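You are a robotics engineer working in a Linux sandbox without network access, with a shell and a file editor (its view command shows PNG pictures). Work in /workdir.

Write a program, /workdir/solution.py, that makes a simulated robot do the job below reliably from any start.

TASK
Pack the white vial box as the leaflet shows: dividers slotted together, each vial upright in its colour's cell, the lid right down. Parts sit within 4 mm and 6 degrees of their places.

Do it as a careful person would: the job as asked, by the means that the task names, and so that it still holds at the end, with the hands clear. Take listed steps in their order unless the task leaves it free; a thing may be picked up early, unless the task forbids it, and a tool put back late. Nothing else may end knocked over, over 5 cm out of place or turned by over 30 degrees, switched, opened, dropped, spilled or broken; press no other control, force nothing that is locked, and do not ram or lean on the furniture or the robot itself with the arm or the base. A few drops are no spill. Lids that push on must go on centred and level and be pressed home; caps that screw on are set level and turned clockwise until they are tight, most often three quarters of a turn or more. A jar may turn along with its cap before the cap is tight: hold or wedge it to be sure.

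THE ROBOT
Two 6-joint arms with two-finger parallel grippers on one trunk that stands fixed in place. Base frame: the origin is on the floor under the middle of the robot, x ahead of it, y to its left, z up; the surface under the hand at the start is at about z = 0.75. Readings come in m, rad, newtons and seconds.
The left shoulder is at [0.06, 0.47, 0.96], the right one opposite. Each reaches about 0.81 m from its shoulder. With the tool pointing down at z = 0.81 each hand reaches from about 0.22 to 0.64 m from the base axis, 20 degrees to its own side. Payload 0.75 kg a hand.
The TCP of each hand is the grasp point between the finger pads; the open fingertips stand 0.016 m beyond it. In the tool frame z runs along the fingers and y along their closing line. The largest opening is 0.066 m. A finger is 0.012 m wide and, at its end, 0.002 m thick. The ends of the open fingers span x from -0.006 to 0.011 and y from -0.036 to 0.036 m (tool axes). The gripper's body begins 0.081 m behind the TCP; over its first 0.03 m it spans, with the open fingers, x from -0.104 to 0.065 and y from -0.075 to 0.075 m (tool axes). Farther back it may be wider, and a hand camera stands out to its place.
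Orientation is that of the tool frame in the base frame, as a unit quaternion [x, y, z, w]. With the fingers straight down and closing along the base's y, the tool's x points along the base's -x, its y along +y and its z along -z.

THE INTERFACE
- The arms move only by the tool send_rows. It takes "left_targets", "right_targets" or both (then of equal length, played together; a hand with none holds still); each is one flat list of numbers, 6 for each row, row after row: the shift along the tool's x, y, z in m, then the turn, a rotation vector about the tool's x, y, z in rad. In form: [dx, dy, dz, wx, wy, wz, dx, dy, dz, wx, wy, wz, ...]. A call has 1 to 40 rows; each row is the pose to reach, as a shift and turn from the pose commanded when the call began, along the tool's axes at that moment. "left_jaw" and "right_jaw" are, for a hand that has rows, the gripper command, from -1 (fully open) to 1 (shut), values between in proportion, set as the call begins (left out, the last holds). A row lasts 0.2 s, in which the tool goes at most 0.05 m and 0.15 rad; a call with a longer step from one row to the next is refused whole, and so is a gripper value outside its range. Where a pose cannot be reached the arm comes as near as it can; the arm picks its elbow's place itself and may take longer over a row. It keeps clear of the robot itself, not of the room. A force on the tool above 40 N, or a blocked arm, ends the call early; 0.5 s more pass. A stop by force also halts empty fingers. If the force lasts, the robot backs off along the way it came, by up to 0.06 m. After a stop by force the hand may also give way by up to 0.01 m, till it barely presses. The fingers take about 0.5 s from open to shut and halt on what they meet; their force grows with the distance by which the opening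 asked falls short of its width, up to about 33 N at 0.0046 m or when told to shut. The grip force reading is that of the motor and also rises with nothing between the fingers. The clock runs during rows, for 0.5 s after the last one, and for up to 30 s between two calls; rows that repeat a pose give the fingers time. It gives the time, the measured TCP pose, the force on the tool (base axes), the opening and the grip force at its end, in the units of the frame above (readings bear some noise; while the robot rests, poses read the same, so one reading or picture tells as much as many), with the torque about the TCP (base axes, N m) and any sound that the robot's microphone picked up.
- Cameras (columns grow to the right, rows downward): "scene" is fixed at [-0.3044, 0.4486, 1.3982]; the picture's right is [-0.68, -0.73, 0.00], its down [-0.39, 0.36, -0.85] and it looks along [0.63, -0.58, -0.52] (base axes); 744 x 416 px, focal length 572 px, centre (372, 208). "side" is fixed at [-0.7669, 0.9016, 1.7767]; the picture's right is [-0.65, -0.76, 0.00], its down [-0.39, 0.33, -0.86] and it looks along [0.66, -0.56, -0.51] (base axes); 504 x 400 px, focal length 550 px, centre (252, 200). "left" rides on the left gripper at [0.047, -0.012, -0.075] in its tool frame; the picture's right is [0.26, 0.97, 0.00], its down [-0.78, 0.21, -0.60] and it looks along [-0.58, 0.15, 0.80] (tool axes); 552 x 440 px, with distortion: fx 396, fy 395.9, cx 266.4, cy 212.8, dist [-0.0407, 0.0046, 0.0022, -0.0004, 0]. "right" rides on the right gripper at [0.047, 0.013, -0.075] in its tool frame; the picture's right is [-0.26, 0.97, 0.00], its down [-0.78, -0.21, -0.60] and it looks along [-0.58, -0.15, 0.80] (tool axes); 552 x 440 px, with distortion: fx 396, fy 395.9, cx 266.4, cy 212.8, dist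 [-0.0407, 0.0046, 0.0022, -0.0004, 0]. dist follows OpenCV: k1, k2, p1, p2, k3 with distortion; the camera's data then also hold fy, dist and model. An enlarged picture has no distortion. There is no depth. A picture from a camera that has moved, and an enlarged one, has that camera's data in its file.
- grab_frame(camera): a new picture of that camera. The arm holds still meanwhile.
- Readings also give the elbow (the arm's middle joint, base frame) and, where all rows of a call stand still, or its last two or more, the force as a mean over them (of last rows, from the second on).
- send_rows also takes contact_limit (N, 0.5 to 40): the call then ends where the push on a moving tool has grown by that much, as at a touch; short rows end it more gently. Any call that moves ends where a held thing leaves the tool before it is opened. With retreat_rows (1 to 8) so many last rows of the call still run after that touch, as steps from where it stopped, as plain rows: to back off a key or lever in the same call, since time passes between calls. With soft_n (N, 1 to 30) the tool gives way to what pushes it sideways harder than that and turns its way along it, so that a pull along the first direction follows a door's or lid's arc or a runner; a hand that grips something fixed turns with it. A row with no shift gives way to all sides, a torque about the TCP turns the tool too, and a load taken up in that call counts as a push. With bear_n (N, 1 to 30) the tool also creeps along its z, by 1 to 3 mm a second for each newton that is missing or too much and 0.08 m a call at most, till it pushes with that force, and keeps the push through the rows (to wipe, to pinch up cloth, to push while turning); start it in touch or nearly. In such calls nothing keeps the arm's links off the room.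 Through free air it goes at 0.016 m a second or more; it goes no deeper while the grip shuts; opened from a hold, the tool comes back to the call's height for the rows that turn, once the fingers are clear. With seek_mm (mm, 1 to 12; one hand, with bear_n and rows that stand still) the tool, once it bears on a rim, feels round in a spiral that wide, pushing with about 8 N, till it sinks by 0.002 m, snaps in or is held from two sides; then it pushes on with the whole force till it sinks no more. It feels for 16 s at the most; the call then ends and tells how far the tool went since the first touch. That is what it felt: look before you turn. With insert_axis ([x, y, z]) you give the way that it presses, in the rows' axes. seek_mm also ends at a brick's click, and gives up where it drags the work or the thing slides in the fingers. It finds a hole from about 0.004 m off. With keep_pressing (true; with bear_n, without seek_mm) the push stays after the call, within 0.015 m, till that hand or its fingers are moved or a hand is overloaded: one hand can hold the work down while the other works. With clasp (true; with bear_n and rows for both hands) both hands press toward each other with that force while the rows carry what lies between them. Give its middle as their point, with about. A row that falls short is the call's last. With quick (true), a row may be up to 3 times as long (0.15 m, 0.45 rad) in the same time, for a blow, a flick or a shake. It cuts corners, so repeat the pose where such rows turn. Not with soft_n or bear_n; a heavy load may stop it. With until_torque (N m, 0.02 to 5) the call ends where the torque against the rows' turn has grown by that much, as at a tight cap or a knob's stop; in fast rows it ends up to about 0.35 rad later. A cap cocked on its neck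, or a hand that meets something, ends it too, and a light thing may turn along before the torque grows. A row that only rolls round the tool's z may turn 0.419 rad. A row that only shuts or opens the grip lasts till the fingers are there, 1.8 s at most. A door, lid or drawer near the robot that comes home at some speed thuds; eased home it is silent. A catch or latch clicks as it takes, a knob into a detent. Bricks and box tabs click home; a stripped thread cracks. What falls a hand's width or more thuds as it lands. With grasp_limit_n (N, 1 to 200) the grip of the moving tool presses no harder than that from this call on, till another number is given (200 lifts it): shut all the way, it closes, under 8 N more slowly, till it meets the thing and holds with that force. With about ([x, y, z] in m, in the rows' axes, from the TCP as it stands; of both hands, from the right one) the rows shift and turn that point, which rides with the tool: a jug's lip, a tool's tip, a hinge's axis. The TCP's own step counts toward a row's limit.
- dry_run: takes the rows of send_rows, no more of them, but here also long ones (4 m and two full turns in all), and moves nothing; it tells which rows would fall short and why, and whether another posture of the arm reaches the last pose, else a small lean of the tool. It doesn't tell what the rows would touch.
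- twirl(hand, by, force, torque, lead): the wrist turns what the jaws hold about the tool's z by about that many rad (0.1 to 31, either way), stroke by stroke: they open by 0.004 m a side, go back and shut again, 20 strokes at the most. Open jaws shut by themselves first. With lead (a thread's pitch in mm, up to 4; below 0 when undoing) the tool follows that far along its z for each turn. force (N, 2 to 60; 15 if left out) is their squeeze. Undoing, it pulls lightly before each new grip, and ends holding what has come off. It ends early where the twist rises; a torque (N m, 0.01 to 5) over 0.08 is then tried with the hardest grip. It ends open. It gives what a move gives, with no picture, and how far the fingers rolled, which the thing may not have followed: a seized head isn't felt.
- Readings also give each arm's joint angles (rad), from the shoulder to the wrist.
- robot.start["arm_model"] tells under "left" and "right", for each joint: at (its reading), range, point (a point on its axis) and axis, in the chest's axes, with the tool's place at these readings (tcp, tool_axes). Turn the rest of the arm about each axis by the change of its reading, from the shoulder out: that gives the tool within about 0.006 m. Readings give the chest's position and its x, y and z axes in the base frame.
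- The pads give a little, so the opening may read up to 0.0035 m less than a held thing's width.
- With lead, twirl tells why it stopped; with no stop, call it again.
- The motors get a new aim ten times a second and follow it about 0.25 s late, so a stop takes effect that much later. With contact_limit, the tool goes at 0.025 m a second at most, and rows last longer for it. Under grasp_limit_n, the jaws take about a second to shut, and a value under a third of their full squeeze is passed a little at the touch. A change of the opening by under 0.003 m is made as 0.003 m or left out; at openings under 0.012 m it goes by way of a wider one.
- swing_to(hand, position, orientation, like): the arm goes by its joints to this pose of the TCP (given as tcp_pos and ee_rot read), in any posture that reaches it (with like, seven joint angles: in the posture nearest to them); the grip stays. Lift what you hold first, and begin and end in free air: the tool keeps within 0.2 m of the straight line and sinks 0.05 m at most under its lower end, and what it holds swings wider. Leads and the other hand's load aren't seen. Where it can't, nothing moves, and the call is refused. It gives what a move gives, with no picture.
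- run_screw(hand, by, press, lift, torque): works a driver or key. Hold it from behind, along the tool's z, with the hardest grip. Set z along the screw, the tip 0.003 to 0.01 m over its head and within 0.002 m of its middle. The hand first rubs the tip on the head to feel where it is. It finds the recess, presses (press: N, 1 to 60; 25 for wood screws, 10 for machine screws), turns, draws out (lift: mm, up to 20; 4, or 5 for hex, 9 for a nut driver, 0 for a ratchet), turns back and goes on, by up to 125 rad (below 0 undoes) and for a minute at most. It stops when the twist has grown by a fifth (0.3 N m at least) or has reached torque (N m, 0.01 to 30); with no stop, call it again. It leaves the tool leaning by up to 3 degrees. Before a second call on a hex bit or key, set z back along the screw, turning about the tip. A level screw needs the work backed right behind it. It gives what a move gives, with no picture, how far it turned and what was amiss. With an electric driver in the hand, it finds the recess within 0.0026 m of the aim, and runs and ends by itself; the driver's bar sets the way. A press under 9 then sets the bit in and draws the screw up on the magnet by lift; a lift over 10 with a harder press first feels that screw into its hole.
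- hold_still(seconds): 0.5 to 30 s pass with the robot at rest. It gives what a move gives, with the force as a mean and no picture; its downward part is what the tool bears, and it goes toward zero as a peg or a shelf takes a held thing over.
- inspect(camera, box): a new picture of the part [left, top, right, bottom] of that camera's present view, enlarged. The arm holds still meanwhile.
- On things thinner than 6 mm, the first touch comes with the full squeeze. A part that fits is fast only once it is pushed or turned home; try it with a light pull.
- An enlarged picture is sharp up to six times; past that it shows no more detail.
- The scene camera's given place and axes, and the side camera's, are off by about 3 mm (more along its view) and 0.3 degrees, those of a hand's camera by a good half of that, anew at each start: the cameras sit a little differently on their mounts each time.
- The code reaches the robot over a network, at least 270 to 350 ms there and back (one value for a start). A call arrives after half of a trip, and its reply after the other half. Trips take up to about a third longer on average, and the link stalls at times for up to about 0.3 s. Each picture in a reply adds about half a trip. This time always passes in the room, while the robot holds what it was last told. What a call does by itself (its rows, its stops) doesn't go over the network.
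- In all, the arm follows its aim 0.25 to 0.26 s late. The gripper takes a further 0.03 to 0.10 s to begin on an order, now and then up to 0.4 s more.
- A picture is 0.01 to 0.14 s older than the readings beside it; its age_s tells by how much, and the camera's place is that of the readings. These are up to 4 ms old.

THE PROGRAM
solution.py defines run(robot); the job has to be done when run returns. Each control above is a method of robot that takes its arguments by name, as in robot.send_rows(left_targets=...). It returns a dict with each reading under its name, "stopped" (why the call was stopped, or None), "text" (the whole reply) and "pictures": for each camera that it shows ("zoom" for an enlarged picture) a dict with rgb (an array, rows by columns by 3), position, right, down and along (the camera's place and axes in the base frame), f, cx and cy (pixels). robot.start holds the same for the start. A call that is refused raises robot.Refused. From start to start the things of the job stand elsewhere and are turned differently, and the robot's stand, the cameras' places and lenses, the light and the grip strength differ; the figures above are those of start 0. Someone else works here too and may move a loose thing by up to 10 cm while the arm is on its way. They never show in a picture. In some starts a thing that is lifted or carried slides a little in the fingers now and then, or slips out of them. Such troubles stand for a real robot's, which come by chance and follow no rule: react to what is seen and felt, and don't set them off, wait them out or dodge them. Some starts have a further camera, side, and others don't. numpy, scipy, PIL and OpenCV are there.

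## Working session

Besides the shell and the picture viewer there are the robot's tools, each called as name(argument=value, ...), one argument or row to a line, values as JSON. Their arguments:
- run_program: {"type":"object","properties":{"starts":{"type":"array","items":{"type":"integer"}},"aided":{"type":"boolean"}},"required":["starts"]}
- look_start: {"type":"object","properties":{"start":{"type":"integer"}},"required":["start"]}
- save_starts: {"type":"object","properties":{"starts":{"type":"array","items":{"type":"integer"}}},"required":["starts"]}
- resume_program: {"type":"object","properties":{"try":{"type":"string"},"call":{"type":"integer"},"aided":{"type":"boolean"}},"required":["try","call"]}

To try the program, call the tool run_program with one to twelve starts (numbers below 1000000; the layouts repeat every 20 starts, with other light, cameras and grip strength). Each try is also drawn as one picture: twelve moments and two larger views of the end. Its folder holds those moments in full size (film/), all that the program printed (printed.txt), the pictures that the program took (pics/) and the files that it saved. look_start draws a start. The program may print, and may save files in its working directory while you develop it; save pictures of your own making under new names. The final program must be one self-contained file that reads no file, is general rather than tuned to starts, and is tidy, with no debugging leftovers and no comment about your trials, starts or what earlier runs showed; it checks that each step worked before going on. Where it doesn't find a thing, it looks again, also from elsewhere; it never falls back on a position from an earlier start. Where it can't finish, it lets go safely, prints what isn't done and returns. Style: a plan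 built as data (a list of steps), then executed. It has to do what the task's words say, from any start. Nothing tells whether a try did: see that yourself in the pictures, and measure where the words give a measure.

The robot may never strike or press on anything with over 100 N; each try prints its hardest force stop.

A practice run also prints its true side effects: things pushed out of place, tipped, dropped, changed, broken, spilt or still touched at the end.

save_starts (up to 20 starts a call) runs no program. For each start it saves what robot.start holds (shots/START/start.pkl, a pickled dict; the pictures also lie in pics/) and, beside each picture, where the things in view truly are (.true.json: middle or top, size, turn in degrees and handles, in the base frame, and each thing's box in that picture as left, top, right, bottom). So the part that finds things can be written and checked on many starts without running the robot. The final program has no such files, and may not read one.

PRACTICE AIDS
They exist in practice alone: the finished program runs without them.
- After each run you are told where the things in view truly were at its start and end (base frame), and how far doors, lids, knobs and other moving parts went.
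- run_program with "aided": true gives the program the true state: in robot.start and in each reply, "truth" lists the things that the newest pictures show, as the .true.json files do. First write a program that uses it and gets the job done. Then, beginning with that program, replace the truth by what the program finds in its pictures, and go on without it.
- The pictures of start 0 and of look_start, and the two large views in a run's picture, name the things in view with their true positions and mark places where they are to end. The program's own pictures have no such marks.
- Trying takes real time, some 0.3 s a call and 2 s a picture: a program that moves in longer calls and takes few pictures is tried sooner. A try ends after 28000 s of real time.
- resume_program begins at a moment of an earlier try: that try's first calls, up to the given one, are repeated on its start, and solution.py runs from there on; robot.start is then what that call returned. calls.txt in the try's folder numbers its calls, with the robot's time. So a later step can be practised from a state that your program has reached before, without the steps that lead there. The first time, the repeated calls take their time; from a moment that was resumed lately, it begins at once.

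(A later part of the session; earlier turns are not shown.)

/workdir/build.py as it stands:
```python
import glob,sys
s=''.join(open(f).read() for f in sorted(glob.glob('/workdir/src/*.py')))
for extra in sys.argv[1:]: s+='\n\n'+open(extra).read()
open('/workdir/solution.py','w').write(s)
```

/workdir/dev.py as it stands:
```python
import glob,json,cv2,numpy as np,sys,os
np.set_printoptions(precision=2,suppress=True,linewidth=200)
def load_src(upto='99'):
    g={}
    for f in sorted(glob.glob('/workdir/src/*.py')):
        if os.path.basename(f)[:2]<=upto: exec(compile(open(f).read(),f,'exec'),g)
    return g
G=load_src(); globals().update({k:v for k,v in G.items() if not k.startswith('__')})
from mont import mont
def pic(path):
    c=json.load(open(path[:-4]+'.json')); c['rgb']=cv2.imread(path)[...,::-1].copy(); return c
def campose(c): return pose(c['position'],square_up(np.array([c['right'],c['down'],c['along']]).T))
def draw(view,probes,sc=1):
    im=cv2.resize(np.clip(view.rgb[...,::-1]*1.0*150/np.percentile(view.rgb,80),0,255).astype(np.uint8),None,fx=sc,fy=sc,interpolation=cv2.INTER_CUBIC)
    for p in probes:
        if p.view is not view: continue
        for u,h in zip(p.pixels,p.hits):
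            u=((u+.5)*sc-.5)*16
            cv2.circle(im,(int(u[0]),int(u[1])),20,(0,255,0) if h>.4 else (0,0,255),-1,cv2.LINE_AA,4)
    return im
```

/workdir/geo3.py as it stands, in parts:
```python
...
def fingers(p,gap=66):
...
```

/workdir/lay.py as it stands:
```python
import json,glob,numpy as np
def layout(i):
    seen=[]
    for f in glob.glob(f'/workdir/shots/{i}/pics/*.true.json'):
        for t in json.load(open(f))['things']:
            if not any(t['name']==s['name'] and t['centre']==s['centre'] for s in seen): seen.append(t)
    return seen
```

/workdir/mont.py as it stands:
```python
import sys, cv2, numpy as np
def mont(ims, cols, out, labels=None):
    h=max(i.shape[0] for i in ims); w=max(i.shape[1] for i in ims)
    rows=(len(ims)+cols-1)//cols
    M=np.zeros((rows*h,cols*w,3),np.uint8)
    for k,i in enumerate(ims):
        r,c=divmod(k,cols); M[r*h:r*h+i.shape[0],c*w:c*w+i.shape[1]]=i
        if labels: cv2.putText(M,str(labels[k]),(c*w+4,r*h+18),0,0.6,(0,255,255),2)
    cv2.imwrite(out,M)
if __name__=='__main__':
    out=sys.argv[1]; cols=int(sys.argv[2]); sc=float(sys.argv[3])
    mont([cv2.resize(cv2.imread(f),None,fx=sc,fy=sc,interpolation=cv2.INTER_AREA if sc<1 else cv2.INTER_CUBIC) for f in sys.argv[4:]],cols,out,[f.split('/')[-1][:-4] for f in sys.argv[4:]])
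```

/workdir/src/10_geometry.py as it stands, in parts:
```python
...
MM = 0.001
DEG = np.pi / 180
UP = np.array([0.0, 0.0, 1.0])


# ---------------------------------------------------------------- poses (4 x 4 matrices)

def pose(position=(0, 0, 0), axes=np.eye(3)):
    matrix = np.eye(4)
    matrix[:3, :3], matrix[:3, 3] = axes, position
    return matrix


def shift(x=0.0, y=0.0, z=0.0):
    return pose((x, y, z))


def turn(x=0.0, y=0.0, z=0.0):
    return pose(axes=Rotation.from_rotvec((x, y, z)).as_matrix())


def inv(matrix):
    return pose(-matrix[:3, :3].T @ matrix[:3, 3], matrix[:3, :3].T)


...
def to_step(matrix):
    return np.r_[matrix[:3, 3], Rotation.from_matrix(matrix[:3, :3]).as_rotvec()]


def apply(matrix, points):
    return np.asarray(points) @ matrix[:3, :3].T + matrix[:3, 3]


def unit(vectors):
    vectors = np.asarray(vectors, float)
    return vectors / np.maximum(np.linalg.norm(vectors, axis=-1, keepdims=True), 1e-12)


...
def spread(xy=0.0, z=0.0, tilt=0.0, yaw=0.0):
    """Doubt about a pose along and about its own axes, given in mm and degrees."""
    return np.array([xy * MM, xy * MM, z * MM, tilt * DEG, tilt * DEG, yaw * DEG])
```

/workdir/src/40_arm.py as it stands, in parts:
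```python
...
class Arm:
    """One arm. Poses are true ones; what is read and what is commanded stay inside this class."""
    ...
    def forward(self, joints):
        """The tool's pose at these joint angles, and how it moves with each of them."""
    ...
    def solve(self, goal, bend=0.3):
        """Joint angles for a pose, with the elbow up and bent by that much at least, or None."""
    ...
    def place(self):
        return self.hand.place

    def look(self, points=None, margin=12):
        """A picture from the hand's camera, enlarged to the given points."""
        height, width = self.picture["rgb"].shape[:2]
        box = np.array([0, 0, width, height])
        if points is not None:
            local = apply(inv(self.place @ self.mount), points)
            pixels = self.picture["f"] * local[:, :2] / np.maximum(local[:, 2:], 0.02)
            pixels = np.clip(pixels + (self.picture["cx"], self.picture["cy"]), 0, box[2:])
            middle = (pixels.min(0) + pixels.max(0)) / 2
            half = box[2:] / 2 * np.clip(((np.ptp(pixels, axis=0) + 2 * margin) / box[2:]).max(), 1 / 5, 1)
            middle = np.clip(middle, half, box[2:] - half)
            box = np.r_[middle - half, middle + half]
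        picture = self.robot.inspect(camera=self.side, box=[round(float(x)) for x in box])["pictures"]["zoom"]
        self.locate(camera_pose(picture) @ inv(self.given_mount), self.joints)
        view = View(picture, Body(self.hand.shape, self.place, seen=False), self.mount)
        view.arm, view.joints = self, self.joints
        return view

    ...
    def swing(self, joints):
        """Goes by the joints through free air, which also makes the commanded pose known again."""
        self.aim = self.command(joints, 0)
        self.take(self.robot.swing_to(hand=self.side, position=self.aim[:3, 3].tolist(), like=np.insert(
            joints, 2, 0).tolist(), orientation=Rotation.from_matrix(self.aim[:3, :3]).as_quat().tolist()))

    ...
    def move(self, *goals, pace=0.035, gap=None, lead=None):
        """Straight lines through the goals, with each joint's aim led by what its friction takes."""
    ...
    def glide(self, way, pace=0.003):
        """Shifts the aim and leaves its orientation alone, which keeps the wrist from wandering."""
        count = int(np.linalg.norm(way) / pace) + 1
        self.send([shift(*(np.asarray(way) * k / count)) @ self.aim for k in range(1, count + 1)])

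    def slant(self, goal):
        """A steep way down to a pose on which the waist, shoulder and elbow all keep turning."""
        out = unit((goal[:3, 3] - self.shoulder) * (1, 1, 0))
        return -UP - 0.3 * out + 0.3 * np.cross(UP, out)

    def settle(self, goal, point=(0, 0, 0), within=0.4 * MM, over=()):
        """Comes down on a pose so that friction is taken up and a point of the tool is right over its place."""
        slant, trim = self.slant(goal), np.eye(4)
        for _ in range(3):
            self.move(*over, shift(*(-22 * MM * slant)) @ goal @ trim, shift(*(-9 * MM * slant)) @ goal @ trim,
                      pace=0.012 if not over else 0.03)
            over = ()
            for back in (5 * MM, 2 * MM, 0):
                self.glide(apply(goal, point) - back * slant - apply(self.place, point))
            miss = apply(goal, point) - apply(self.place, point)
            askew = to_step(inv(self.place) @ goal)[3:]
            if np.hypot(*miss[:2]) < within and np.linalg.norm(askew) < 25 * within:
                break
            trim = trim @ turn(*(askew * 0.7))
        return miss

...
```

View /workdir/v/a.png

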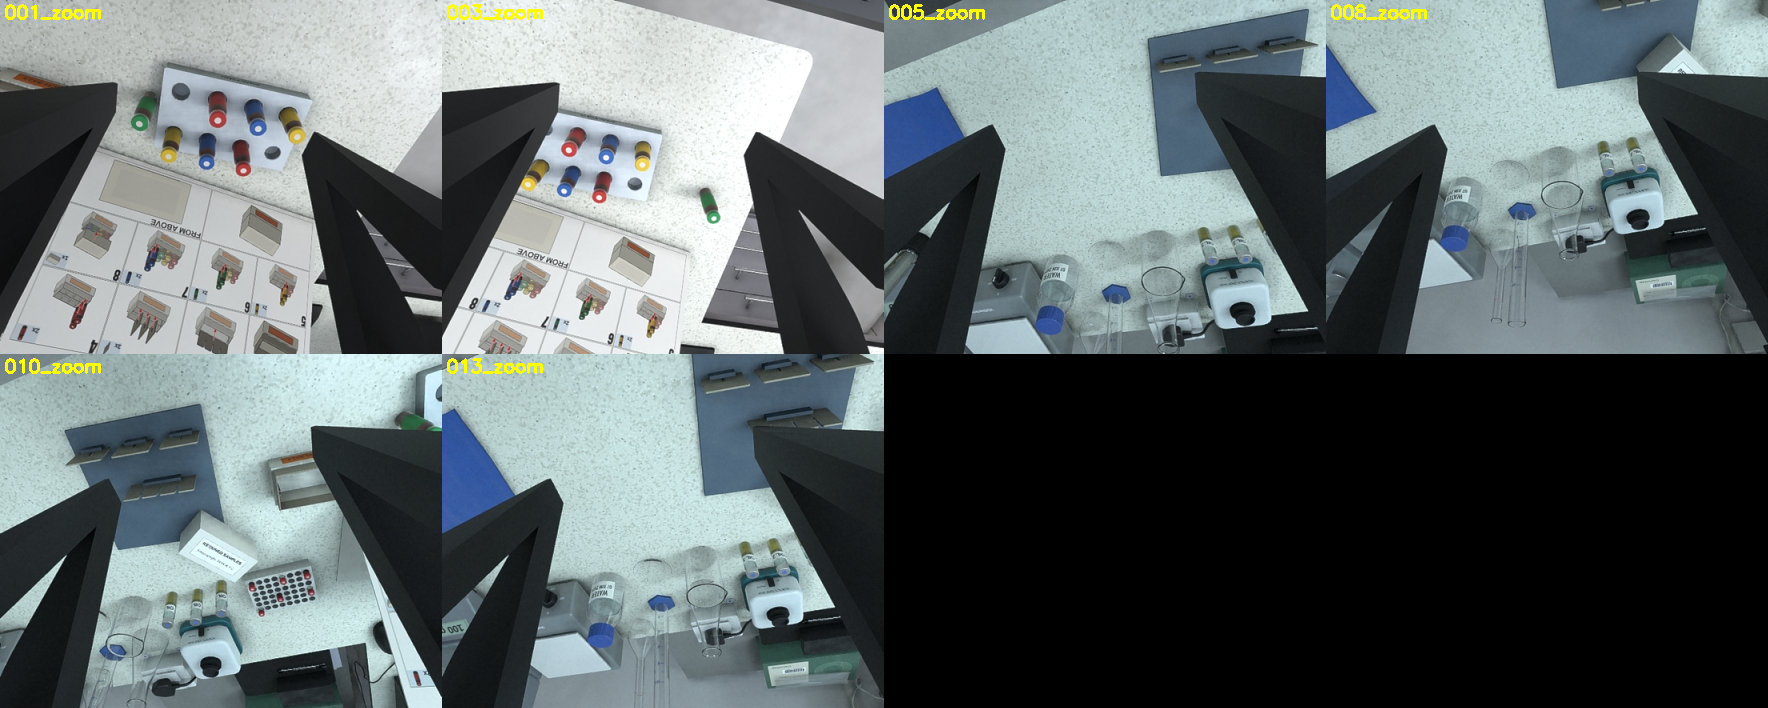

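```bash
cd /workdir && cat > x1.py <<'EOF'
import pickle
DOWN=pose(axes=np.diag([-1.,1,-1]))
def run(robot):
    np.set_printoptions(precision=2,suppress=True,linewidth=200)
    arms={s:Arm(robot,s) for s in('left','right')}
    def st(x,y,z,yaw,pitch): return shift(x,y,z)@turn(z=yaw*DEG)@turn(y=pitch*DEG)@DOWN
    L,R=arms['left'],arms['right']
    L.swing(L.solve(st(.27,.30,1.1,0,0)))
    rng=np.random.default_rng(0); a=R
    for k in range(10):
        g=st(rng.uniform(.25,.42),rng.uniform(-.35,-.08),rng.uniform(.92,.94),rng.uniform(-100,100),0)
        if a.solve(g) is None: continue
        h=shift(z=.03)@g
        a.move(h); e0=to_step(inv(h)@a.place)/spread(1,1,1,1)
        t=robot.hold_still(seconds=1)['time_s']
        pt=(0,0,.06); m=a.settle(g,pt); e1=to_step(inv(g)@a.place)/spread(1,1,1,1); t=robot.hold_still(seconds=.5)['time_s']-t
        o=[]
        for d in(3,3,10,30):
            a.glide((0,0,-d*MM)); o.append((apply(a.place,pt)-apply(g,pt))*1e3)
        p=apply(a.place,pt); a.move(shift(z=.02)@a.place,pace=.008); up=(apply(a.place,pt)-p)*1e3
        print('move',e0,'settle',round(t,1),m*1e3,e1[3:],'glide',*o,'up',up)
        a.move(shift(z=.04)@a.place)
EOF
python3 build.py x1.py
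```

```text
(no output)
```

run_program(
  starts=[11,4],
)

```text
start 11: the program ran to its end; ended at 354 s after 205 calls; force stops 0; side effects: none; picture: runs/013_start11/film.png
truly, at the start (base frame, m): white vial box middle [0.471, -0.011, 0.778], turned -96.0 degrees; long card divider middle [0.414, -0.227, 0.78], turned -98.0 degrees; short card divider middle [0.357, -0.172, 0.78], turned -98.0 degrees; short card divider middle [0.347, -0.237, 0.78], turned -98.0 degrees; short card divider middle [0.338, -0.302, 0.78], turned -98.0 degrees; white box lid middle [0.547, -0.18, 0.779], turned 35.0 degrees; red sealed vial middle [0.472, 0.265, 0.793], turned -90.0 degrees; red sealed vial middle [0.408, 0.215, 0.793], turned -90.0 degrees; yellow sealed vial middle [0.408, 0.315, 0.793], turned -90.0 degrees; yellow sealed vial middle [0.472, 0.165, 0.793], turned -90.0 degrees; green sealed vial middle [0.436, 0.124, 0.789], turned -113.0 degrees; green sealed vial middle [0.475, 0.44, 0.789], turned 3.0 degrees; blue sealed vial middle [0.472, 0.215, 0.793], turned -90.0 degrees; blue sealed vial middle [0.408, 0.265, 0.793], turned -90.0 degrees; divider holder middle [0.421, -0.248, 0.759], turned -98.0 degrees; vial stand middle [0.44, 0.24, 0.761], turned -90.0 degrees
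truly, at the end (base frame, m): white vial box middle [0.471, -0.011, 0.778], turned -96.0 degrees; long card divider middle [0.414, -0.227, 0.78], turned -98.0 degrees; short card divider middle [0.357, -0.172, 0.78], turned -98.0 degrees; short card divider middle [0.347, -0.237, 0.78], turned -98.0 degrees; short card divider middle [0.338, -0.302, 0.78], turned -98.0 degrees; white box lid middle [0.547, -0.18, 0.779], turned 35.0 degrees; red sealed vial middle [0.472, 0.265, 0.793], turned -90.0 degrees; red sealed vial middle [0.408, 0.215, 0.793], turned -90.0 degrees; yellow sealed vial middle [0.408, 0.315, 0.793], turned -90.0 degrees; yellow sealed vial middle [0.472, 0.165, 0.793], turned -90.0 degrees; green sealed vial middle [0.436, 0.124, 0.789], turned -113.0 degrees; green sealed vial middle [0.475, 0.44, 0.789], turned 3.0 degrees; blue sealed vial middle [0.472, 0.215, 0.793], turned -90.0 degrees; blue sealed vial middle [0.408, 0.265, 0.793], turned -90.0 degrees; divider holder middle [0.421, -0.248, 0.759], turned -98.0 degrees; headspace cap middle [0.655, -0.21, 0.821], turned -90.0 degrees
move [ 2.85  2.3  -8.98 -1.3   1.29 -0.37] settle 19.5 [-0.65  0.61 -0.48] [-0.39  0.27 -0.21] glide [ 0.52 -0.62 -1.12] [ 0.43 -0.8  -4.12] [  1.43  -0.2  -13.42] [  0.63  -0.5  -44.42] up [ 2.3   3.35 25.93]
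move [ -0.99   0.35 -10.37  -0.19  -1.32   0.21] settle 21.1 [-0.05 -0.5  -1.17] [ 0.04 -0.11 -0.36] glide [ 0.67  1.   -0.03] [ 0.08  0.5  -3.33] [ 0.62  1.11 -9.13] [  0.57   2.91 -34.42] up [ 3.64  3.71 28.73]
move [  3.36   1.15 -10.58  -0.79   1.28  -0.37] settle 14.4 [-0.1   0.15 -1.88] [-0.05  0.41 -0.05] glide [1.16 1.63 2.09] [1.27 1.9  0.79] [-0.15  2.24 -6.5 ] [  0.75   3.68 -33.99] up [ 1.97  3.18 30.14]
move [ 0.77  3.61 -9.41 -1.6   0.47  0.48] settle 19.5 [ 0.62 -0.83  0.29] [ 0.1  -0.06 -0.03] glide [-0.89  0.93 -1.89] [-0.13  1.11 -3.19] [  0.34   1.44 -12.19] [  0.34   1.34 -41.59] up [ 3.48  3.92 26.53]
move [ 0.71  2.4  -7.31 -1.07 -0.2   0.17] settle 20.3 [-0.61  0.51 -0.41] [-0.14 -0.21 -0.17] glide [ 1.48  0.2  -0.79] [ 1.02  0.1  -2.49] [  1.73   0.42 -12.29] [  1.53   0.12 -41.79] up [ 3.7   3.54 28.04]
move [-3.51  0.14 -6.79 -0.53 -2.04  0.36] settle 19.0 [ 0.29 -0.15 -0.39] [-0.25  0.05  0.11] glide [-1.49 -0.65 -2.21] [-0.06  0.41 -4.71] [  0.04   0.51 -14.01] [  1.64   1.81 -44.21] up [ 3.01  3.14 25.24]
move [-1.04 -1.61 -5.56  0.85 -0.77  0.49] settle 20.1 [-0.4  -0.32 -0.16] [-0.09  0.08 -0.16] glide [-0.11  0.34 -1.24] [-0.1   1.22 -3.34] [ -1.31   0.64 -13.14] [ -0.11   1.84 -44.04] up [ 2.97  2.8  28.21]
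move [ 0.85  0.92 -8.13 -1.1  -0.25 -0.31] settle 21.0 [-0.2  -0.38 -1.03] [-0.52 -0.25 -0.07] glide [ 0.24  0.27 -0.76] [ 0.61  0.79 -1.66] [ 0.65  1.19 -7.85] [ -0.55   0.69 -38.15] up [ 1.51  2.22 29.35]
move [ 0.04  2.38 -8.79 -1.89 -0.2  -0.5 ] settle 19.7 [-1.22 -0.78 -1.5 ] [-0.51 -0.07 -0.39] glide [ 1.38  1.66 -2.01] [ 0.98  1.56 -4.21] [  1.18   1.66 -14.31] [  1.92   2.67 -43.6 ] up [ 2.28  3.49 27.23]
move [-1.66  0.94 -7.72 -1.19 -0.05  0.38] settle 14.8 [-0.2   0.29 -0.32] [-0.28 -0.17  0.05] glide [-0.9  -1.39 -2.88] [-0.94 -0.96 -4.58] [ 0.27  0.38 -8.87] [  0.69   1.27 -37.06] up [ 2.27  2.62 29.45]

start 4: the program ran to its end; ended at 347 s after 209 calls; force stops 0; side effects: none; picture: runs/013_start4/film.png
truly, at the start (base frame, m): white vial box middle [0.367, -0.06, 0.778], turned -107.0 degrees; long card divider middle [0.322, -0.275, 0.78], turned -84.0 degrees; short card divider middle [0.253, -0.235, 0.78], turned -84.0 degrees; short card divider middle [0.26, -0.301, 0.78], turned -84.0 degrees; short card divider middle [0.266, -0.367, 0.78], turned -84.0 degrees; white box lid middle [0.422, -0.276, 0.78], turned -106.0 degrees; red sealed vial middle [0.372, 0.215, 0.793], turned -90.0 degrees; red sealed vial middle [0.308, 0.165, 0.793], turned -90.0 degrees; yellow sealed vial middle [0.308, 0.265, 0.793], turned -90.0 degrees; yellow sealed vial middle [0.306, 0.04, 0.789], turned 103.0 degrees; green sealed vial middle [0.308, 0.115, 0.793], turned -90.0 degrees; green sealed vial middle [0.35, 0.366, 0.789], turned -157.0 degrees; blue sealed vial middle [0.372, 0.165, 0.793], turned -90.0 degrees; blue sealed vial middle [0.308, 0.215, 0.793], turned -90.0 degrees; vial stand middle [0.34, 0.19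, 0.761], turned -90.0 degrees; vial box leaflet middle [0.589, 0.204, 0.883], turned -96.0 degrees
truly, at the end (base frame, m): white vial box middle [0.367, -0.06, 0.778], turned -107.0 degrees; long card divider middle [0.322, -0.275, 0.78], turned -84.0 degrees; short card divider middle [0.253, -0.235, 0.78], turned -84.0 degrees; short card divider middle [0.26, -0.301, 0.78], turned -84.0 degrees; short card divider middle [0.266, -0.367, 0.78], turned -84.0 degrees; white box lid middle [0.422, -0.276, 0.78], turned -106.0 degrees; red sealed vial middle [0.372, 0.215, 0.793], turned -90.0 degrees; red sealed vial middle [0.308, 0.165, 0.793], turned -90.0 degrees; yellow sealed vial middle [0.308, 0.265, 0.793], turned -90.0 degrees; yellow sealed vial middle [0.306, 0.04, 0.789], turned 103.0 degrees; green sealed vial middle [0.308, 0.115, 0.793], turned -90.0 degrees; green sealed vial middle [0.35, 0.366, 0.789], turned -157.0 degrees; blue sealed vial middle [0.372, 0.165, 0.793], turned -90.0 degrees; blue sealed vial middle [0.308, 0.215, 0.793], turned -90.0 degrees; divider holder middle [0.334, -0.294, 0.759], turned -84.0 degrees; vial cap middle [0.554, -0.1, 0.782], turned -90.0 degrees
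move [ 2.2   1.97 -9.38 -1.06  1.36  0.04] settle 13.0 [-0.08  0.22 -0.28] [-0.3   0.34  0.11] glide [ 0.18 -0.32 -2.32] [-0.12 -0.22 -5.22] [  0.17   0.08 -15.82] [ -0.12   0.08 -45.42] up [ 2.31  3.07 26.72]
move [ -0.78  -0.15 -10.07  -0.23  -1.22   0.21] settle 20.8 [ 0.06  0.67 -0.17] [-0.26  0.02 -0.26] glide [-0.35 -0.42 -2.23] [ 0.42  0.38 -2.33] [ 0.92  0.48 -8.23] [  1.52   2.   -33.81] up [ 1.56  2.67 30.04]
move [  2.77   1.85 -10.68  -0.86   1.37  -0.12] settle 20.3 [ 0.27 -0.35  0.01] [-0.38  0.28 -0.05] glide [-0.17  0.8  -1.31] [ 0.31  1.53 -2.91] [ 0.79  2.91 -7.39] [  0.91   3.3  -35.69] up [ 2.39  3.97 29.44]
move [ 0.97  2.71 -8.61 -1.67  0.79  0.48] settle 19.0 [-0.31  0.27 -0.11] [-0.1   0.06  0.13] glide [-0.19 -0.47 -2.69] [ 0.47  0.13 -5.19] [  0.61  -0.07 -15.79] [  1.21   0.07 -45.49] up [ 1.64  3.35 26.51]
move [ 1.89  2.18 -8.01 -1.23 -0.53  0.17] settle 19.4 [0.39 0.61 1.59] [-0.14 -0.21  0.05] glide [ 0.07  0.08 -2.39] [ 0.37  0.18 -5.59] [ -0.13  -0.02 -16.09] [ -0.43   0.58 -45.49] up [ 2.71  3.99 29.33]
move [-3.97  1.37 -7.69 -0.67 -1.95  0.36] settle 18.2 [ 0.36 -0.43 -0.59] [-0.14  0.08 -0.11] glide [-0.88  0.88 -2.41] [-0.88  0.88 -5.31] [ -0.98   0.98 -15.31] [  0.02   1.88 -44.71] up [ 3.32  5.01 25.03]
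move [-0.65  0.35 -7.26  0.78 -0.85  0.17] settle 19.2 [0.08 0.3  1.14] [-0.16 -0.01  0.01] glide [-0.32 -0.12 -3.14] [-0.92 -0.22 -5.94] [ -0.64   0.5  -15.14] [ -0.92   0.68 -45.74] up [ 1.92  3.25 27.73]
move [-0.    0.41 -8.33 -1.21 -0.23 -0.2 ] settle 19.7 [ 1.   -0.51  0.57] [-0.22  0.04  0.16] glide [-0.75  0.51 -1.67] [-0.41  1.1  -2.47] [ 0.58  2.24 -7.25] [  0.68   2.54 -37.45] up [ 2.52  3.32 28.74]
move [  1.05   2.86 -10.89  -2.07  -0.02  -0.39] settle 19.4 [0.41 0.68 0.71] [0.11 0.33 0.11] glide [-0.72  0.2  -2.51] [-0.95  0.69 -6.31] [ -1.35  -0.01 -16.51] [ -0.42   2.   -45.61] up [ 3.06  4.32 27.93]
move [ 0.36  2.58 -8.82 -1.11 -0.19  0.27] settle 19.9 [-0.07  0.53  1.08] [-0.22  0.06  0.05] glide [-0.14  0.44 -1.88] [ 0.26  1.46 -2.67] [-0.06  1.27 -8.97] [  0.77   2.8  -36.06] up [ 2.29  3.76 29.36]
```

```bash
cd /workdir && sed -i 's/    rng=np.random.default_rng(0); a=R/    rng=np.random.default_rng(0); a=R; R.swing(R.solve(st(.3,-.25,1.0,0,0)))/; s/range(10)/range(8)/' x1.py && python3 build.py x1.py
```

```text
(no output)
```

run_program(
  starts=[4],
)

```text
start 4: the program ran to its end; ended at 250 s after 156 calls; force stops 0; side effects: none; picture: runs/014_start4/film.png
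truly, at the start (base frame, m): white vial box middle [0.367, -0.06, 0.778], turned -107.0 degrees; long card divider middle [0.322, -0.275, 0.78], turned -84.0 degrees; short card divider middle [0.253, -0.235, 0.78], turned -84.0 degrees; short card divider middle [0.26, -0.301, 0.78], turned -84.0 degrees; short card divider middle [0.266, -0.367, 0.78], turned -84.0 degrees; white box lid middle [0.422, -0.276, 0.78], turned -106.0 degrees; red sealed vial middle [0.372, 0.215, 0.793], turned -90.0 degrees; red sealed vial middle [0.308, 0.165, 0.793], turned -90.0 degrees; yellow sealed vial middle [0.308, 0.265, 0.793], turned -90.0 degrees; yellow sealed vial middle [0.306, 0.04, 0.789], turned 103.0 degrees; green sealed vial middle [0.308, 0.115, 0.793], turned -90.0 degrees; green sealed vial middle [0.35, 0.366, 0.789], turned -157.0 degrees; blue sealed vial middle [0.372, 0.165, 0.793], turned -90.0 degrees; blue sealed vial middle [0.308, 0.215, 0.793], turned -90.0 degrees; vial stand middle [0.34, 0.19, 0.761], turned -90.0 degrees; vial box leaflet middle [0.589, 0.204, 0.883], turned -96.0 degrees
truly, at the end (base frame, m): white vial box middle [0.367, -0.06, 0.778], turned -107.0 degrees; long card divider middle [0.322, -0.275, 0.78], turned -84.0 degrees; short card divider middle [0.253, -0.235, 0.78], turned -84.0 degrees; short card divider middle [0.26, -0.301, 0.78], turned -84.0 degrees; short card divider middle [0.266, -0.367, 0.78], turned -84.0 degrees; white box lid middle [0.422, -0.276, 0.78], turned -106.0 degrees; red sealed vial middle [0.372, 0.215, 0.793], turned -90.0 degrees; red sealed vial middle [0.308, 0.165, 0.793], turned -90.0 degrees; yellow sealed vial middle [0.308, 0.265, 0.793], turned -90.0 degrees; yellow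 sealed vial middle [0.306, 0.04, 0.789], turned 103.0 degrees; green sealed vial middle [0.308, 0.115, 0.793], turned -90.0 degrees; green sealed vial middle [0.35, 0.366, 0.789], turned -157.0 degrees; blue sealed vial middle [0.372, 0.165, 0.793], turned -90.0 degrees; blue sealed vial middle [0.308, 0.215, 0.793], turned -90.0 degrees; divider holder middle [0.334, -0.294, 0.759], turned -84.0 degrees; headspace cap middle [0.555, -0.26, 0.821], turned -90.0 degrees
move [-0.18  0.54  1.42  0.15 -0.17 -0.21] settle 17.2 [ 0.67 -0.28  0.32] [ 0.08 -0.09 -0.05] glide [-0.29  0.59 -3.02] [-0.69  0.19 -6.62] [ -0.09   0.79 -15.92] [ -1.29   0.29 -45.52] up [ 0.08 -0.79 20.  ]
move [ 0.61  1.43  1.23 -0.15  0.06 -0.15] settle 17.2 [0.21 0.35 0.53] [ 0.11  0.04 -0.  ] glide [-0.71 -0.65 -3.43] [-0.6  -0.61 -4.43] [ 0.21  0.76 -9.83] [  0.17   0.41 -33.72] up [-0.93 -1.91 19.29]
move [-0.52 -0.23 -0.38  0.16 -0.01 -0.44] settle 6.5 [0.33 0.01 0.72] [-0.15  0.17 -0.12] glide [-0.55  0.24 -1.82] [-1.05 -0.36 -4.52] [ -0.65   0.71 -10.01] [ -0.07   1.99 -34.79] up [-0.27 -0.23 18.89]
move [-0.8  -0.11 -2.21 -0.25  0.03  0.64] settle 11.9 [-0.24  0.17 -0.21] [ 0.    0.   -0.03] glide [-0.86 -0.37 -2.29] [-1.06  0.13 -4.79] [ -0.56   0.43 -15.19] [ -0.59   0.87 -45.39] up [-0.73 -0.66 19.8 ]
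move [2.52 0.35 1.89 0.13 0.1  0.28] settle 17.4 [-0.95 -0.18 -1.01] [-0.2   0.26  0.17] glide [ 0.54 -0.24 -2.79] [ 0.65  0.28 -5.09] [  0.25   0.18 -15.29] [  0.65   0.58 -45.49] up [ 0.2  -0.54 20.8 ]
move [-0.31 -0.24 -1.39  0.15 -0.55  0.  ] settle 17.4 [0.83 0.19 0.61] [-0.03  0.11  0.  ] glide [-0.8   0.47 -3.21] [-0.5   0.77 -5.51] [ -1.51   0.64 -15.71] [ -1.41   0.54 -46.41] up [-0.23 -0.11 19.6 ]
move [ 0.77  1.2   2.24 -0.09  0.08  0.09] settle 11.4 [-0.25 -0.09  0.94] [-0.32 -0.02  0.17] glide [-0.57 -0.02 -2.84] [-0.77  0.28 -5.84] [ -0.87   0.48 -15.74] [ -1.26   0.36 -45.84] up [-0.64 -1.07 19.9 ]
move [ 1.7   0.36  1.17  0.36  0.05 -0.2 ] settle 17.2 [ 0.23 -0.05  0.57] [0.36 0.05 0.04] glide [-0.63 -0.05 -2.57] [-0.63  0.1  -6.27] [ -1.23  -0.15 -15.67] [ -0.63   0.55 -45.57] up [-0.4  -1.04 20.  ]
```

```bash
cd /workdir
cat > t.py <<'EOF'
from dev import *
import pickle
class R: pass
r=R(); r.start=pickle.load(open('shots/0/start.pkl','rb'))
DOWN=pose(axes=np.diag([-1.,1,-1]))
def st(x,y,z,yaw,pitch): return shift(x,y,z)@turn(z=yaw*DEG)@turn(y=pitch*DEG)@DOWN
A={s:Arm(r,s) for s in('left','right')}
print(A['left'].limits,A['right'].limits,A['left'].shoulder,A['right'].shoulder)
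for z in(1.0,1.05,1.1,1.15):
  for p in(0,10,20,30):
    print(z,p,' '.join(''.join('#' if A['right'].solve(st(x,y,z,0,p)) is not None else '.' for x in np.arange(.2,.5,.05)) for y in np.arange(-.5,.11,.1)))
sh=[]
for i in range(20):
    s=pickle.load(open(f'shots/{i}/start.pkl','rb')); print(i,s['chest position'],s['left_tcp_pos'],s['right_tcp_pos'],list(s['pictures']))
EOF
python3 t.py
```

```text
[[-3.05  3.05]
 [-1.82  1.22]
 [ 0.03  3.11]
 [-3.05  3.05]
 [-1.83  2.2 ]
 [-3.05  3.05]] [[-3.05  3.05]
 [-1.82  1.22]
 [ 0.03  3.11]
 [-3.05  3.05]
 [-1.83  2.2 ]
 [-3.05  3.05]] [0.06 0.47 0.96] [ 0.06 -0.47  0.96]
1.0 0 ###### ###### ###### ###### ###### ###... ......
1.0 10 ###### ###### ###### ###### #####. ###... ......
1.0 20 ###### ###### ###### ###### #####. ##.... ......
1.0 30 ###### ###### #####. #####. ####.. ##.... ......
1.05 0 ###### ###### ###### ###### #####. ##.... ......
1.05 10 ###### ###### ###### ###### ####.. ##.... ......
1.05 20 ###### ###### ###### #####. ####.. #..... ......
1.05 30 ####.. ####.. ####.. ####.. ###... #..... ......
1.1 0 ###### ###### ###### ###### ####.. #..... ......
1.1 10 ###### ###### ###### #####. ###... ...... ......
1.1 20 ####.. ####.. ####.. ###... ##.... ...... ......
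1.1 30 ...... ...... ##.... ##.... #..... ...... ......
1.15 0 ###### ###### ###### #####. ##.... ...... ......
1.15 10 .###.. .###.. ####.. ###... #..... ...... ......
1.15 20 ...... ...... ...... #..... ...... ...... ......
1.15 30 ...... ...... ...... ...... ...... ...... ......
0 [0.0, -0.0001, 0.9601] [0.3435, 0.0813, 1.0251] [0.3612, -0.2088, 1.0057] ['scene', 'right', 'left', 'side']
1 [0.0, -0.0002, 0.9601] [0.3404, 0.0945, 1.0421] [0.3157, -0.1585, 1.0328] ['scene', 'right', 'left', 'side']
2 [-0.0, 0.0001, 0.96] [0.3495, 0.0511, 1.0253] [0.4393, -0.319, 1.004] ['scene', 'right', 'left', 'side']
3 [0.0001, 0.0002, 0.9599] [0.3698, 0.1932, 1.0006] [0.3378, -0.1012, 1.0008] ['scene', 'right', 'left', 'side']
4 [-0.0001, 0.0, 0.9599] [0.3192, 0.1523, 1.0315] [0.3334, -0.1143, 1.0419] ['scene', 'right', 'left', 'side']
5 [0.0, -0.0001, 0.96] [0.3523, 0.0082, 0.969] [0.4358, -0.4125, 1.0128] ['scene', 'right', 'left', 'side']
6 [-0.0003, -0.0001, 0.96] [0.3429, 0.0819, 0.9708] [0.4071, -0.2721, 1.0435] ['scene', 'right', 'left', 'side']
7 [0.0001, -0.0, 0.9601] [0.363, 0.2067, 0.998] [0.3854, -0.1572, 0.9715] ['scene', 'right', 'left', 'side']
8 [0.0001, -0.0, 0.9599] [0.2878, -0.0047, 1.0315] [0.3017, -0.3274, 1.0541] ['scene', 'right', 'left', 'side']
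9 [0.0, 0.0, 0.9601] [0.3203, 0.1501, 1.026] [0.2712, -0.0993, 1.054] ['scene', 'right', 'left', 'side']
10 [0.0, -0.0, 0.96] [0.2998, 0.1892, 1.0857] [0.3417, -0.0839, 0.9708] ['scene', 'right', 'left', 'side']
11 [-0.0001, -0.0001, 0.9598] [0.2993, 0.1903, 1.0851] [0.3315, -0.1185, 1.0362] ['scene', 'right', 'left', 'side']
12 [-0.0, 0.0, 0.96] [0.2706, 0.1025, 1.0575] [0.3828, -0.1652, 0.9715] ['scene', 'right', 'left', 'side']
13 [0.0001, 0.0001, 0.9601] [0.325, 0.1393, 1.0284] [0.2973, -0.1913, 1.0965] ['scene', 'right', 'left', 'side']
14 [-0.0, -0.0, 0.96] [0.3396, 0.0969, 1.0263] [0.3031, -0.1827, 1.085] ['scene', 'right', 'left', 'side']
15 [0.0001, -0.0001, 0.9601] [0.3501, 0.0398, 1.0059] [0.3808, -0.343, 1.0076] ['scene', 'right', 'left', 'side']
16 [0.0001, -0.0002, 0.96] [0.4607, 0.3347, 0.9996] [0.3393, -0.0924, 0.9708] ['scene', 'right', 'left', 'side']
17 [0.0001, -0.0001, 0.9601] [0.3817, 0.1689, 0.9717] [0.2739, -0.0904, 1.0678] ['scene', 'right', 'left', 'side']
18 [-0.0001, -0.0, 0.9599] [0.284, 0.0562, 1.0489] [0.3269, -0.3013, 0.9961] ['scene', 'right', 'left', 'side']
19 [0.0, -0.0, 0.9601] [0.3235, 0.1438, 1.015] [0.3632, -0.2066, 1.0473] ['scene', 'right', 'left', 'side']
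```

```bash
cd /workdir && python3 - <<'EOF'
import re
s=open('src/40_arm.py').read()
old=s[s.index('    def slant(self, goal):'):s.index('    def settle(')]
new='''    def slant(self, goal):
        """A steep way down to a pose on which the waist, shoulder and elbow all keep turning."""
        tool, jacobian = self.forward(self.solve(goal, 0.15))
        waist, shoulder, elbow = unit(jacobian[:3, :3].T + np.cross(jacobian[3:, :3].T, -0.2 * tool[:3, 2]))
        return (shoulder + elbow) / -(shoulder + elbow)[2] + 0.25 * waist

'''
s=s.replace(old,new)
s=s.replace('''    def look(self, points=None''','''    def vantages(self, target):
        """Postures, well above the bench, from which the camera sees a point between the fingers."""
        postures, eye = [], self.mount[:3, 3]
        for yaw, pitch, angle, distance in itertools.product(range(0, 360, 30), (-25, 0, 15), (20, 32, 44),
                                                             (0.24, 0.31, 0.38)):
            sight = eye + distance * unit((-np.tan(angle * DEG), -eye[1] / 0.09, 1))
            goal = shift(*target) @ turn(z=yaw * DEG) @ turn(y=pitch * DEG) @ DOWN @ shift(*-sight)
            if goal[2, 3] > CRUISE and 0.24 < goal[0, 3] < target[0] + 0.04:
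                postures.append(self.solve(goal))
        return [joints for joints in postures if joints is not None]

    def look(self, points=None''')
open('src/40_arm.py','w').write(s)
s=open('src/10_geometry.py').read()
s+='''

DOWN = pose(axes=np.diag([-1.0, 1.0, -1.0]))
'''
s=s.replace('''UP = np.array([0.0, 0.0, 1.0])
''','''UP = np.array([0.0, 0.0, 1.0])
TABLE = 0.75
CRUISE = TABLE + 0.2
''')
open('src/10_geometry.py','w').write(s)
EOF
cat > x2.py <<'EOF'
def run(robot):
    np.set_printoptions(precision=2,suppress=True,linewidth=200)
    L,R=(Arm(robot,s) for s in('left','right'))
    def st(x,y,z,pitch): return shift(x,y,z)@turn(y=pitch*DEG)@DOWN
    b=[t for t in robot.start['truth'] if t['name']=='white vial box'][0]
    B=shift(*b['centre'][:2],.75)@turn(z=b['yaw']*DEG)
    pts=apply(B,np.array(list(itertools.product((-.058,.058),(-.031,.031),(0,.056)))))
    def cal(a):
        V=a.vantages(np.array(b['centre'])); taken=[a.joints]
        for k in range(4):
            q=max(V,key=lambda q:min(np.linalg.norm((q-t)*(1,1,1,1,1,.4)) for t in taken)); taken=taken[1:] if k==0 else taken; taken.append(q)
            try: a.swing(q)
            except robot.Refused as e: print('refused',q,e)
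            print(a.side,len(V),q,a.place[:3,3],to_step(inv(a.forward(q)[0])@a.place)/spread(1,1,1,1)); a.look(pts,45)
    L.swing(L.solve(st(.27,.35,1.1,10))); L.look()
    R.swing(R.solve(st(.27,-.08,1.1,10))); R.look()
    cal(R)
    for p in((.27,-.21,1.1,10),(.36,-.28,1.1,10),(.27,-.35,1.1,10)): R.swing(R.solve(st(*p))); R.look()
    for p in((.36,.28,1.1,10),(.27,.21,1.1,10),(.27,.08,1.1,10)): L.swing(L.solve(st(*p))); L.look()
    cal(L)
EOF
python3 build.py x2.py; cat > t.py <<'EOF'
from dev import *
import pickle,time
from lay import layout
class R: pass
r=R(); r.start=pickle.load(open('shots/0/start.pkl','rb'))
A={s:Arm(r,s) for s in('left','right')}
for i in range(20):
    b=[t for t in layout(i) if t['name']=='white vial box'][0]; t=time.time()
    print(i,b['centre'],[len(a.vantages(np.array(b['centre']))) for a in A.values()],time.time()-t, A['right'].slant(shift(*b['centre'][:2],.87)@DOWN) if A['right'].solve(shift(*b['centre'][:2],.87)@DOWN,.15) is not None else None)
EOF
python3 t.py
```

```text
0 [0.365, -0.104, 0.778] [6, 73] 0.20378971099853516 [-0.25  0.09 -1.  ]
1 [0.419, -0.129, 0.778] [4, 74] 0.19731402397155762 [-0.23  0.13 -1.  ]
2 [0.371, -0.168, 0.778] [4, 84] 0.20485877990722656 [-0.27  0.09 -1.  ]
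3 [0.366, -0.039, 0.778] [20, 48] 0.20810818672180176 [-0.22  0.12 -1.  ]
4 [0.367, -0.06, 0.778] [14, 57] 0.18854522705078125 [-0.23  0.11 -1.  ]
5 [0.42, -0.2, 0.778] [3, 87] 0.21258878707885742 [-0.24  0.13 -1.  ]
6 [0.419, -0.115, 0.778] [5, 68] 0.19377517700195312 [-0.22  0.13 -1.  ]
7 [0.372, -0.061, 0.778] [16, 59] 0.19701862335205078 [-0.23  0.11 -1.  ]
8 [0.423, -0.21, 0.778] [3, 87] 0.21107983589172363 [-0.24  0.13 -1.  ]
9 [0.372, -0.082, 0.778] [14, 65] 0.20418763160705566 [-0.24  0.1  -1.  ]
10 [0.368, 0.0, 0.778] [35, 34] 0.2382369041442871 [-0.2   0.16 -1.  ]
11 [0.471, -0.011, 0.778] [17, 20] 0.1390705108642578 None
12 [0.419, -0.063, 0.778] [10, 50] 0.1812291145324707 [-0.19  0.16 -1.  ]
13 [0.416, -0.093, 0.778] [8, 64] 0.17829418182373047 [-0.21  0.14 -1.  ]
14 [0.37, -0.1, 0.778] [8, 73] 0.20023632049560547 [-0.25  0.09 -1.  ]
15 [0.367, -0.175, 0.778] [2, 82] 0.18903493881225586 [-0.27  0.09 -1.  ]
16 [0.369, -0.025, 0.778] [26, 42] 0.20741820335388184 [-0.21  0.13 -1.  ]
17 [0.418, -0.049, 0.778] [14, 47] 0.17569184303283691 [-0.19  0.17 -1.  ]
18 [0.367, -0.148, 0.778] [2, 79] 0.19299101829528809 [-0.26  0.09 -1.  ]
19 [0.375, -0.097, 0.778] [8, 72] 0.19710493087768555 [-0.24  0.1  -1.  ]
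```

```bash
cd /workdir && cat > x2.py <<'EOF'
def run(robot):
    np.set_printoptions(precision=2,suppress=True,linewidth=200)
    L,R=(Arm(robot,s) for s in('left','right'))
    def st(x,y,z,pitch): return shift(x,y,z)@turn(y=pitch*DEG)@DOWN
    def cal(a,name,n,taken):
        b=[t for t in robot.start['truth'] if t['name']==name][0]
        B=shift(*b['centre'])@turn(z=b['yaw']*DEG)
        pts=apply(B,np.array(list(itertools.product((-.5,.5),repeat=3)))*b['size'])
        V=a.vantages(np.array(b['centre']))
        for k in range(n):
            q=max(V,key=lambda q:min(np.linalg.norm((q-t)*(1,1,1,1,1,.4)) for t in taken or [a.joints])); taken.append(q)
            try: a.swing(q)
            except robot.Refused as e: print('refused',q,e)
            print(a.side,len(V),q,a.place[:3,3],to_step(inv(a.forward(q)[0])@a.place)/spread(1,1,1,1)); a.look(pts,45)
        return taken
    L.swing(L.solve(st(.27,.35,1.1,10))); L.look()
    R.swing(R.solve(st(.27,-.08,1.1,10))); R.look()
    cal(R,'white vial box',4,[])
    for p in((.27,-.21,1.1,10),(.36,-.28,1.1,10),(.27,-.35,1.1,10)): R.swing(R.solve(st(*p))); R.look()
    for p in((.36,.28,1.1,10),(.27,.21,1.1,10),(.27,.08,1.1,10)): L.swing(L.solve(st(*p))); L.look()
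    cal(L,'vial stand',3,cal(L,'white vial box',1,[]))
EOF
python3 build.py x2.py; for i in $(seq 0 19); do python3 -c "
from lay import layout
print($i,[t['centre'] for t in layout($i) if t['name']=='vial stand'])"; done
```

```text
0 [[0.34, 0.14, 0.761]]
1 [[0.39, 0.14, 0.761]]
2 []
3 [[0.34, 0.19, 0.761]]
4 [[0.34, 0.19, 0.761]]
5 [[0.39, 0.04, 0.761]]
6 [[0.39, 0.14, 0.761]]
7 [[0.34, 0.19, 0.761]]
8 [[0.39, 0.04, 0.761]]
9 [[0.34, 0.19, 0.761]]
10 []
11 [[0.44, 0.24, 0.761]]
12 []
13 [[0.39, 0.14, 0.761]]
14 [[0.34, 0.14, 0.761]]
15 [[0.34, 0.09, 0.761]]
16 []
17 [[0.39, 0.19, 0.761]]
18 [[0.338, 0.083, 0.761]]
19 [[0.34, 0.14, 0.761]]
```

```bash
cd /workdir && python3 - <<'EOF'
s=open('x2.py').read()
s=s.replace("""        b=[t for t in robot.start['truth'] if t['name']==name][0]
""","""        b=[t for t in robot.start['truth'] if t['name']==name]
        c=np.array([t['centre'] for t in robot.start['truth'] if 'sealed' in t['name'] and t['centre'][2]>.791])
        b=b[0] if b else dict(centre=[*((c.min(0)+c.max(0))/2)[:2],.761],yaw=-90,size=[.2,.12,.022])
""")
open('x2.py','w').write(s)
EOF
python3 build.py x2.py
```

```text
(no output)
```

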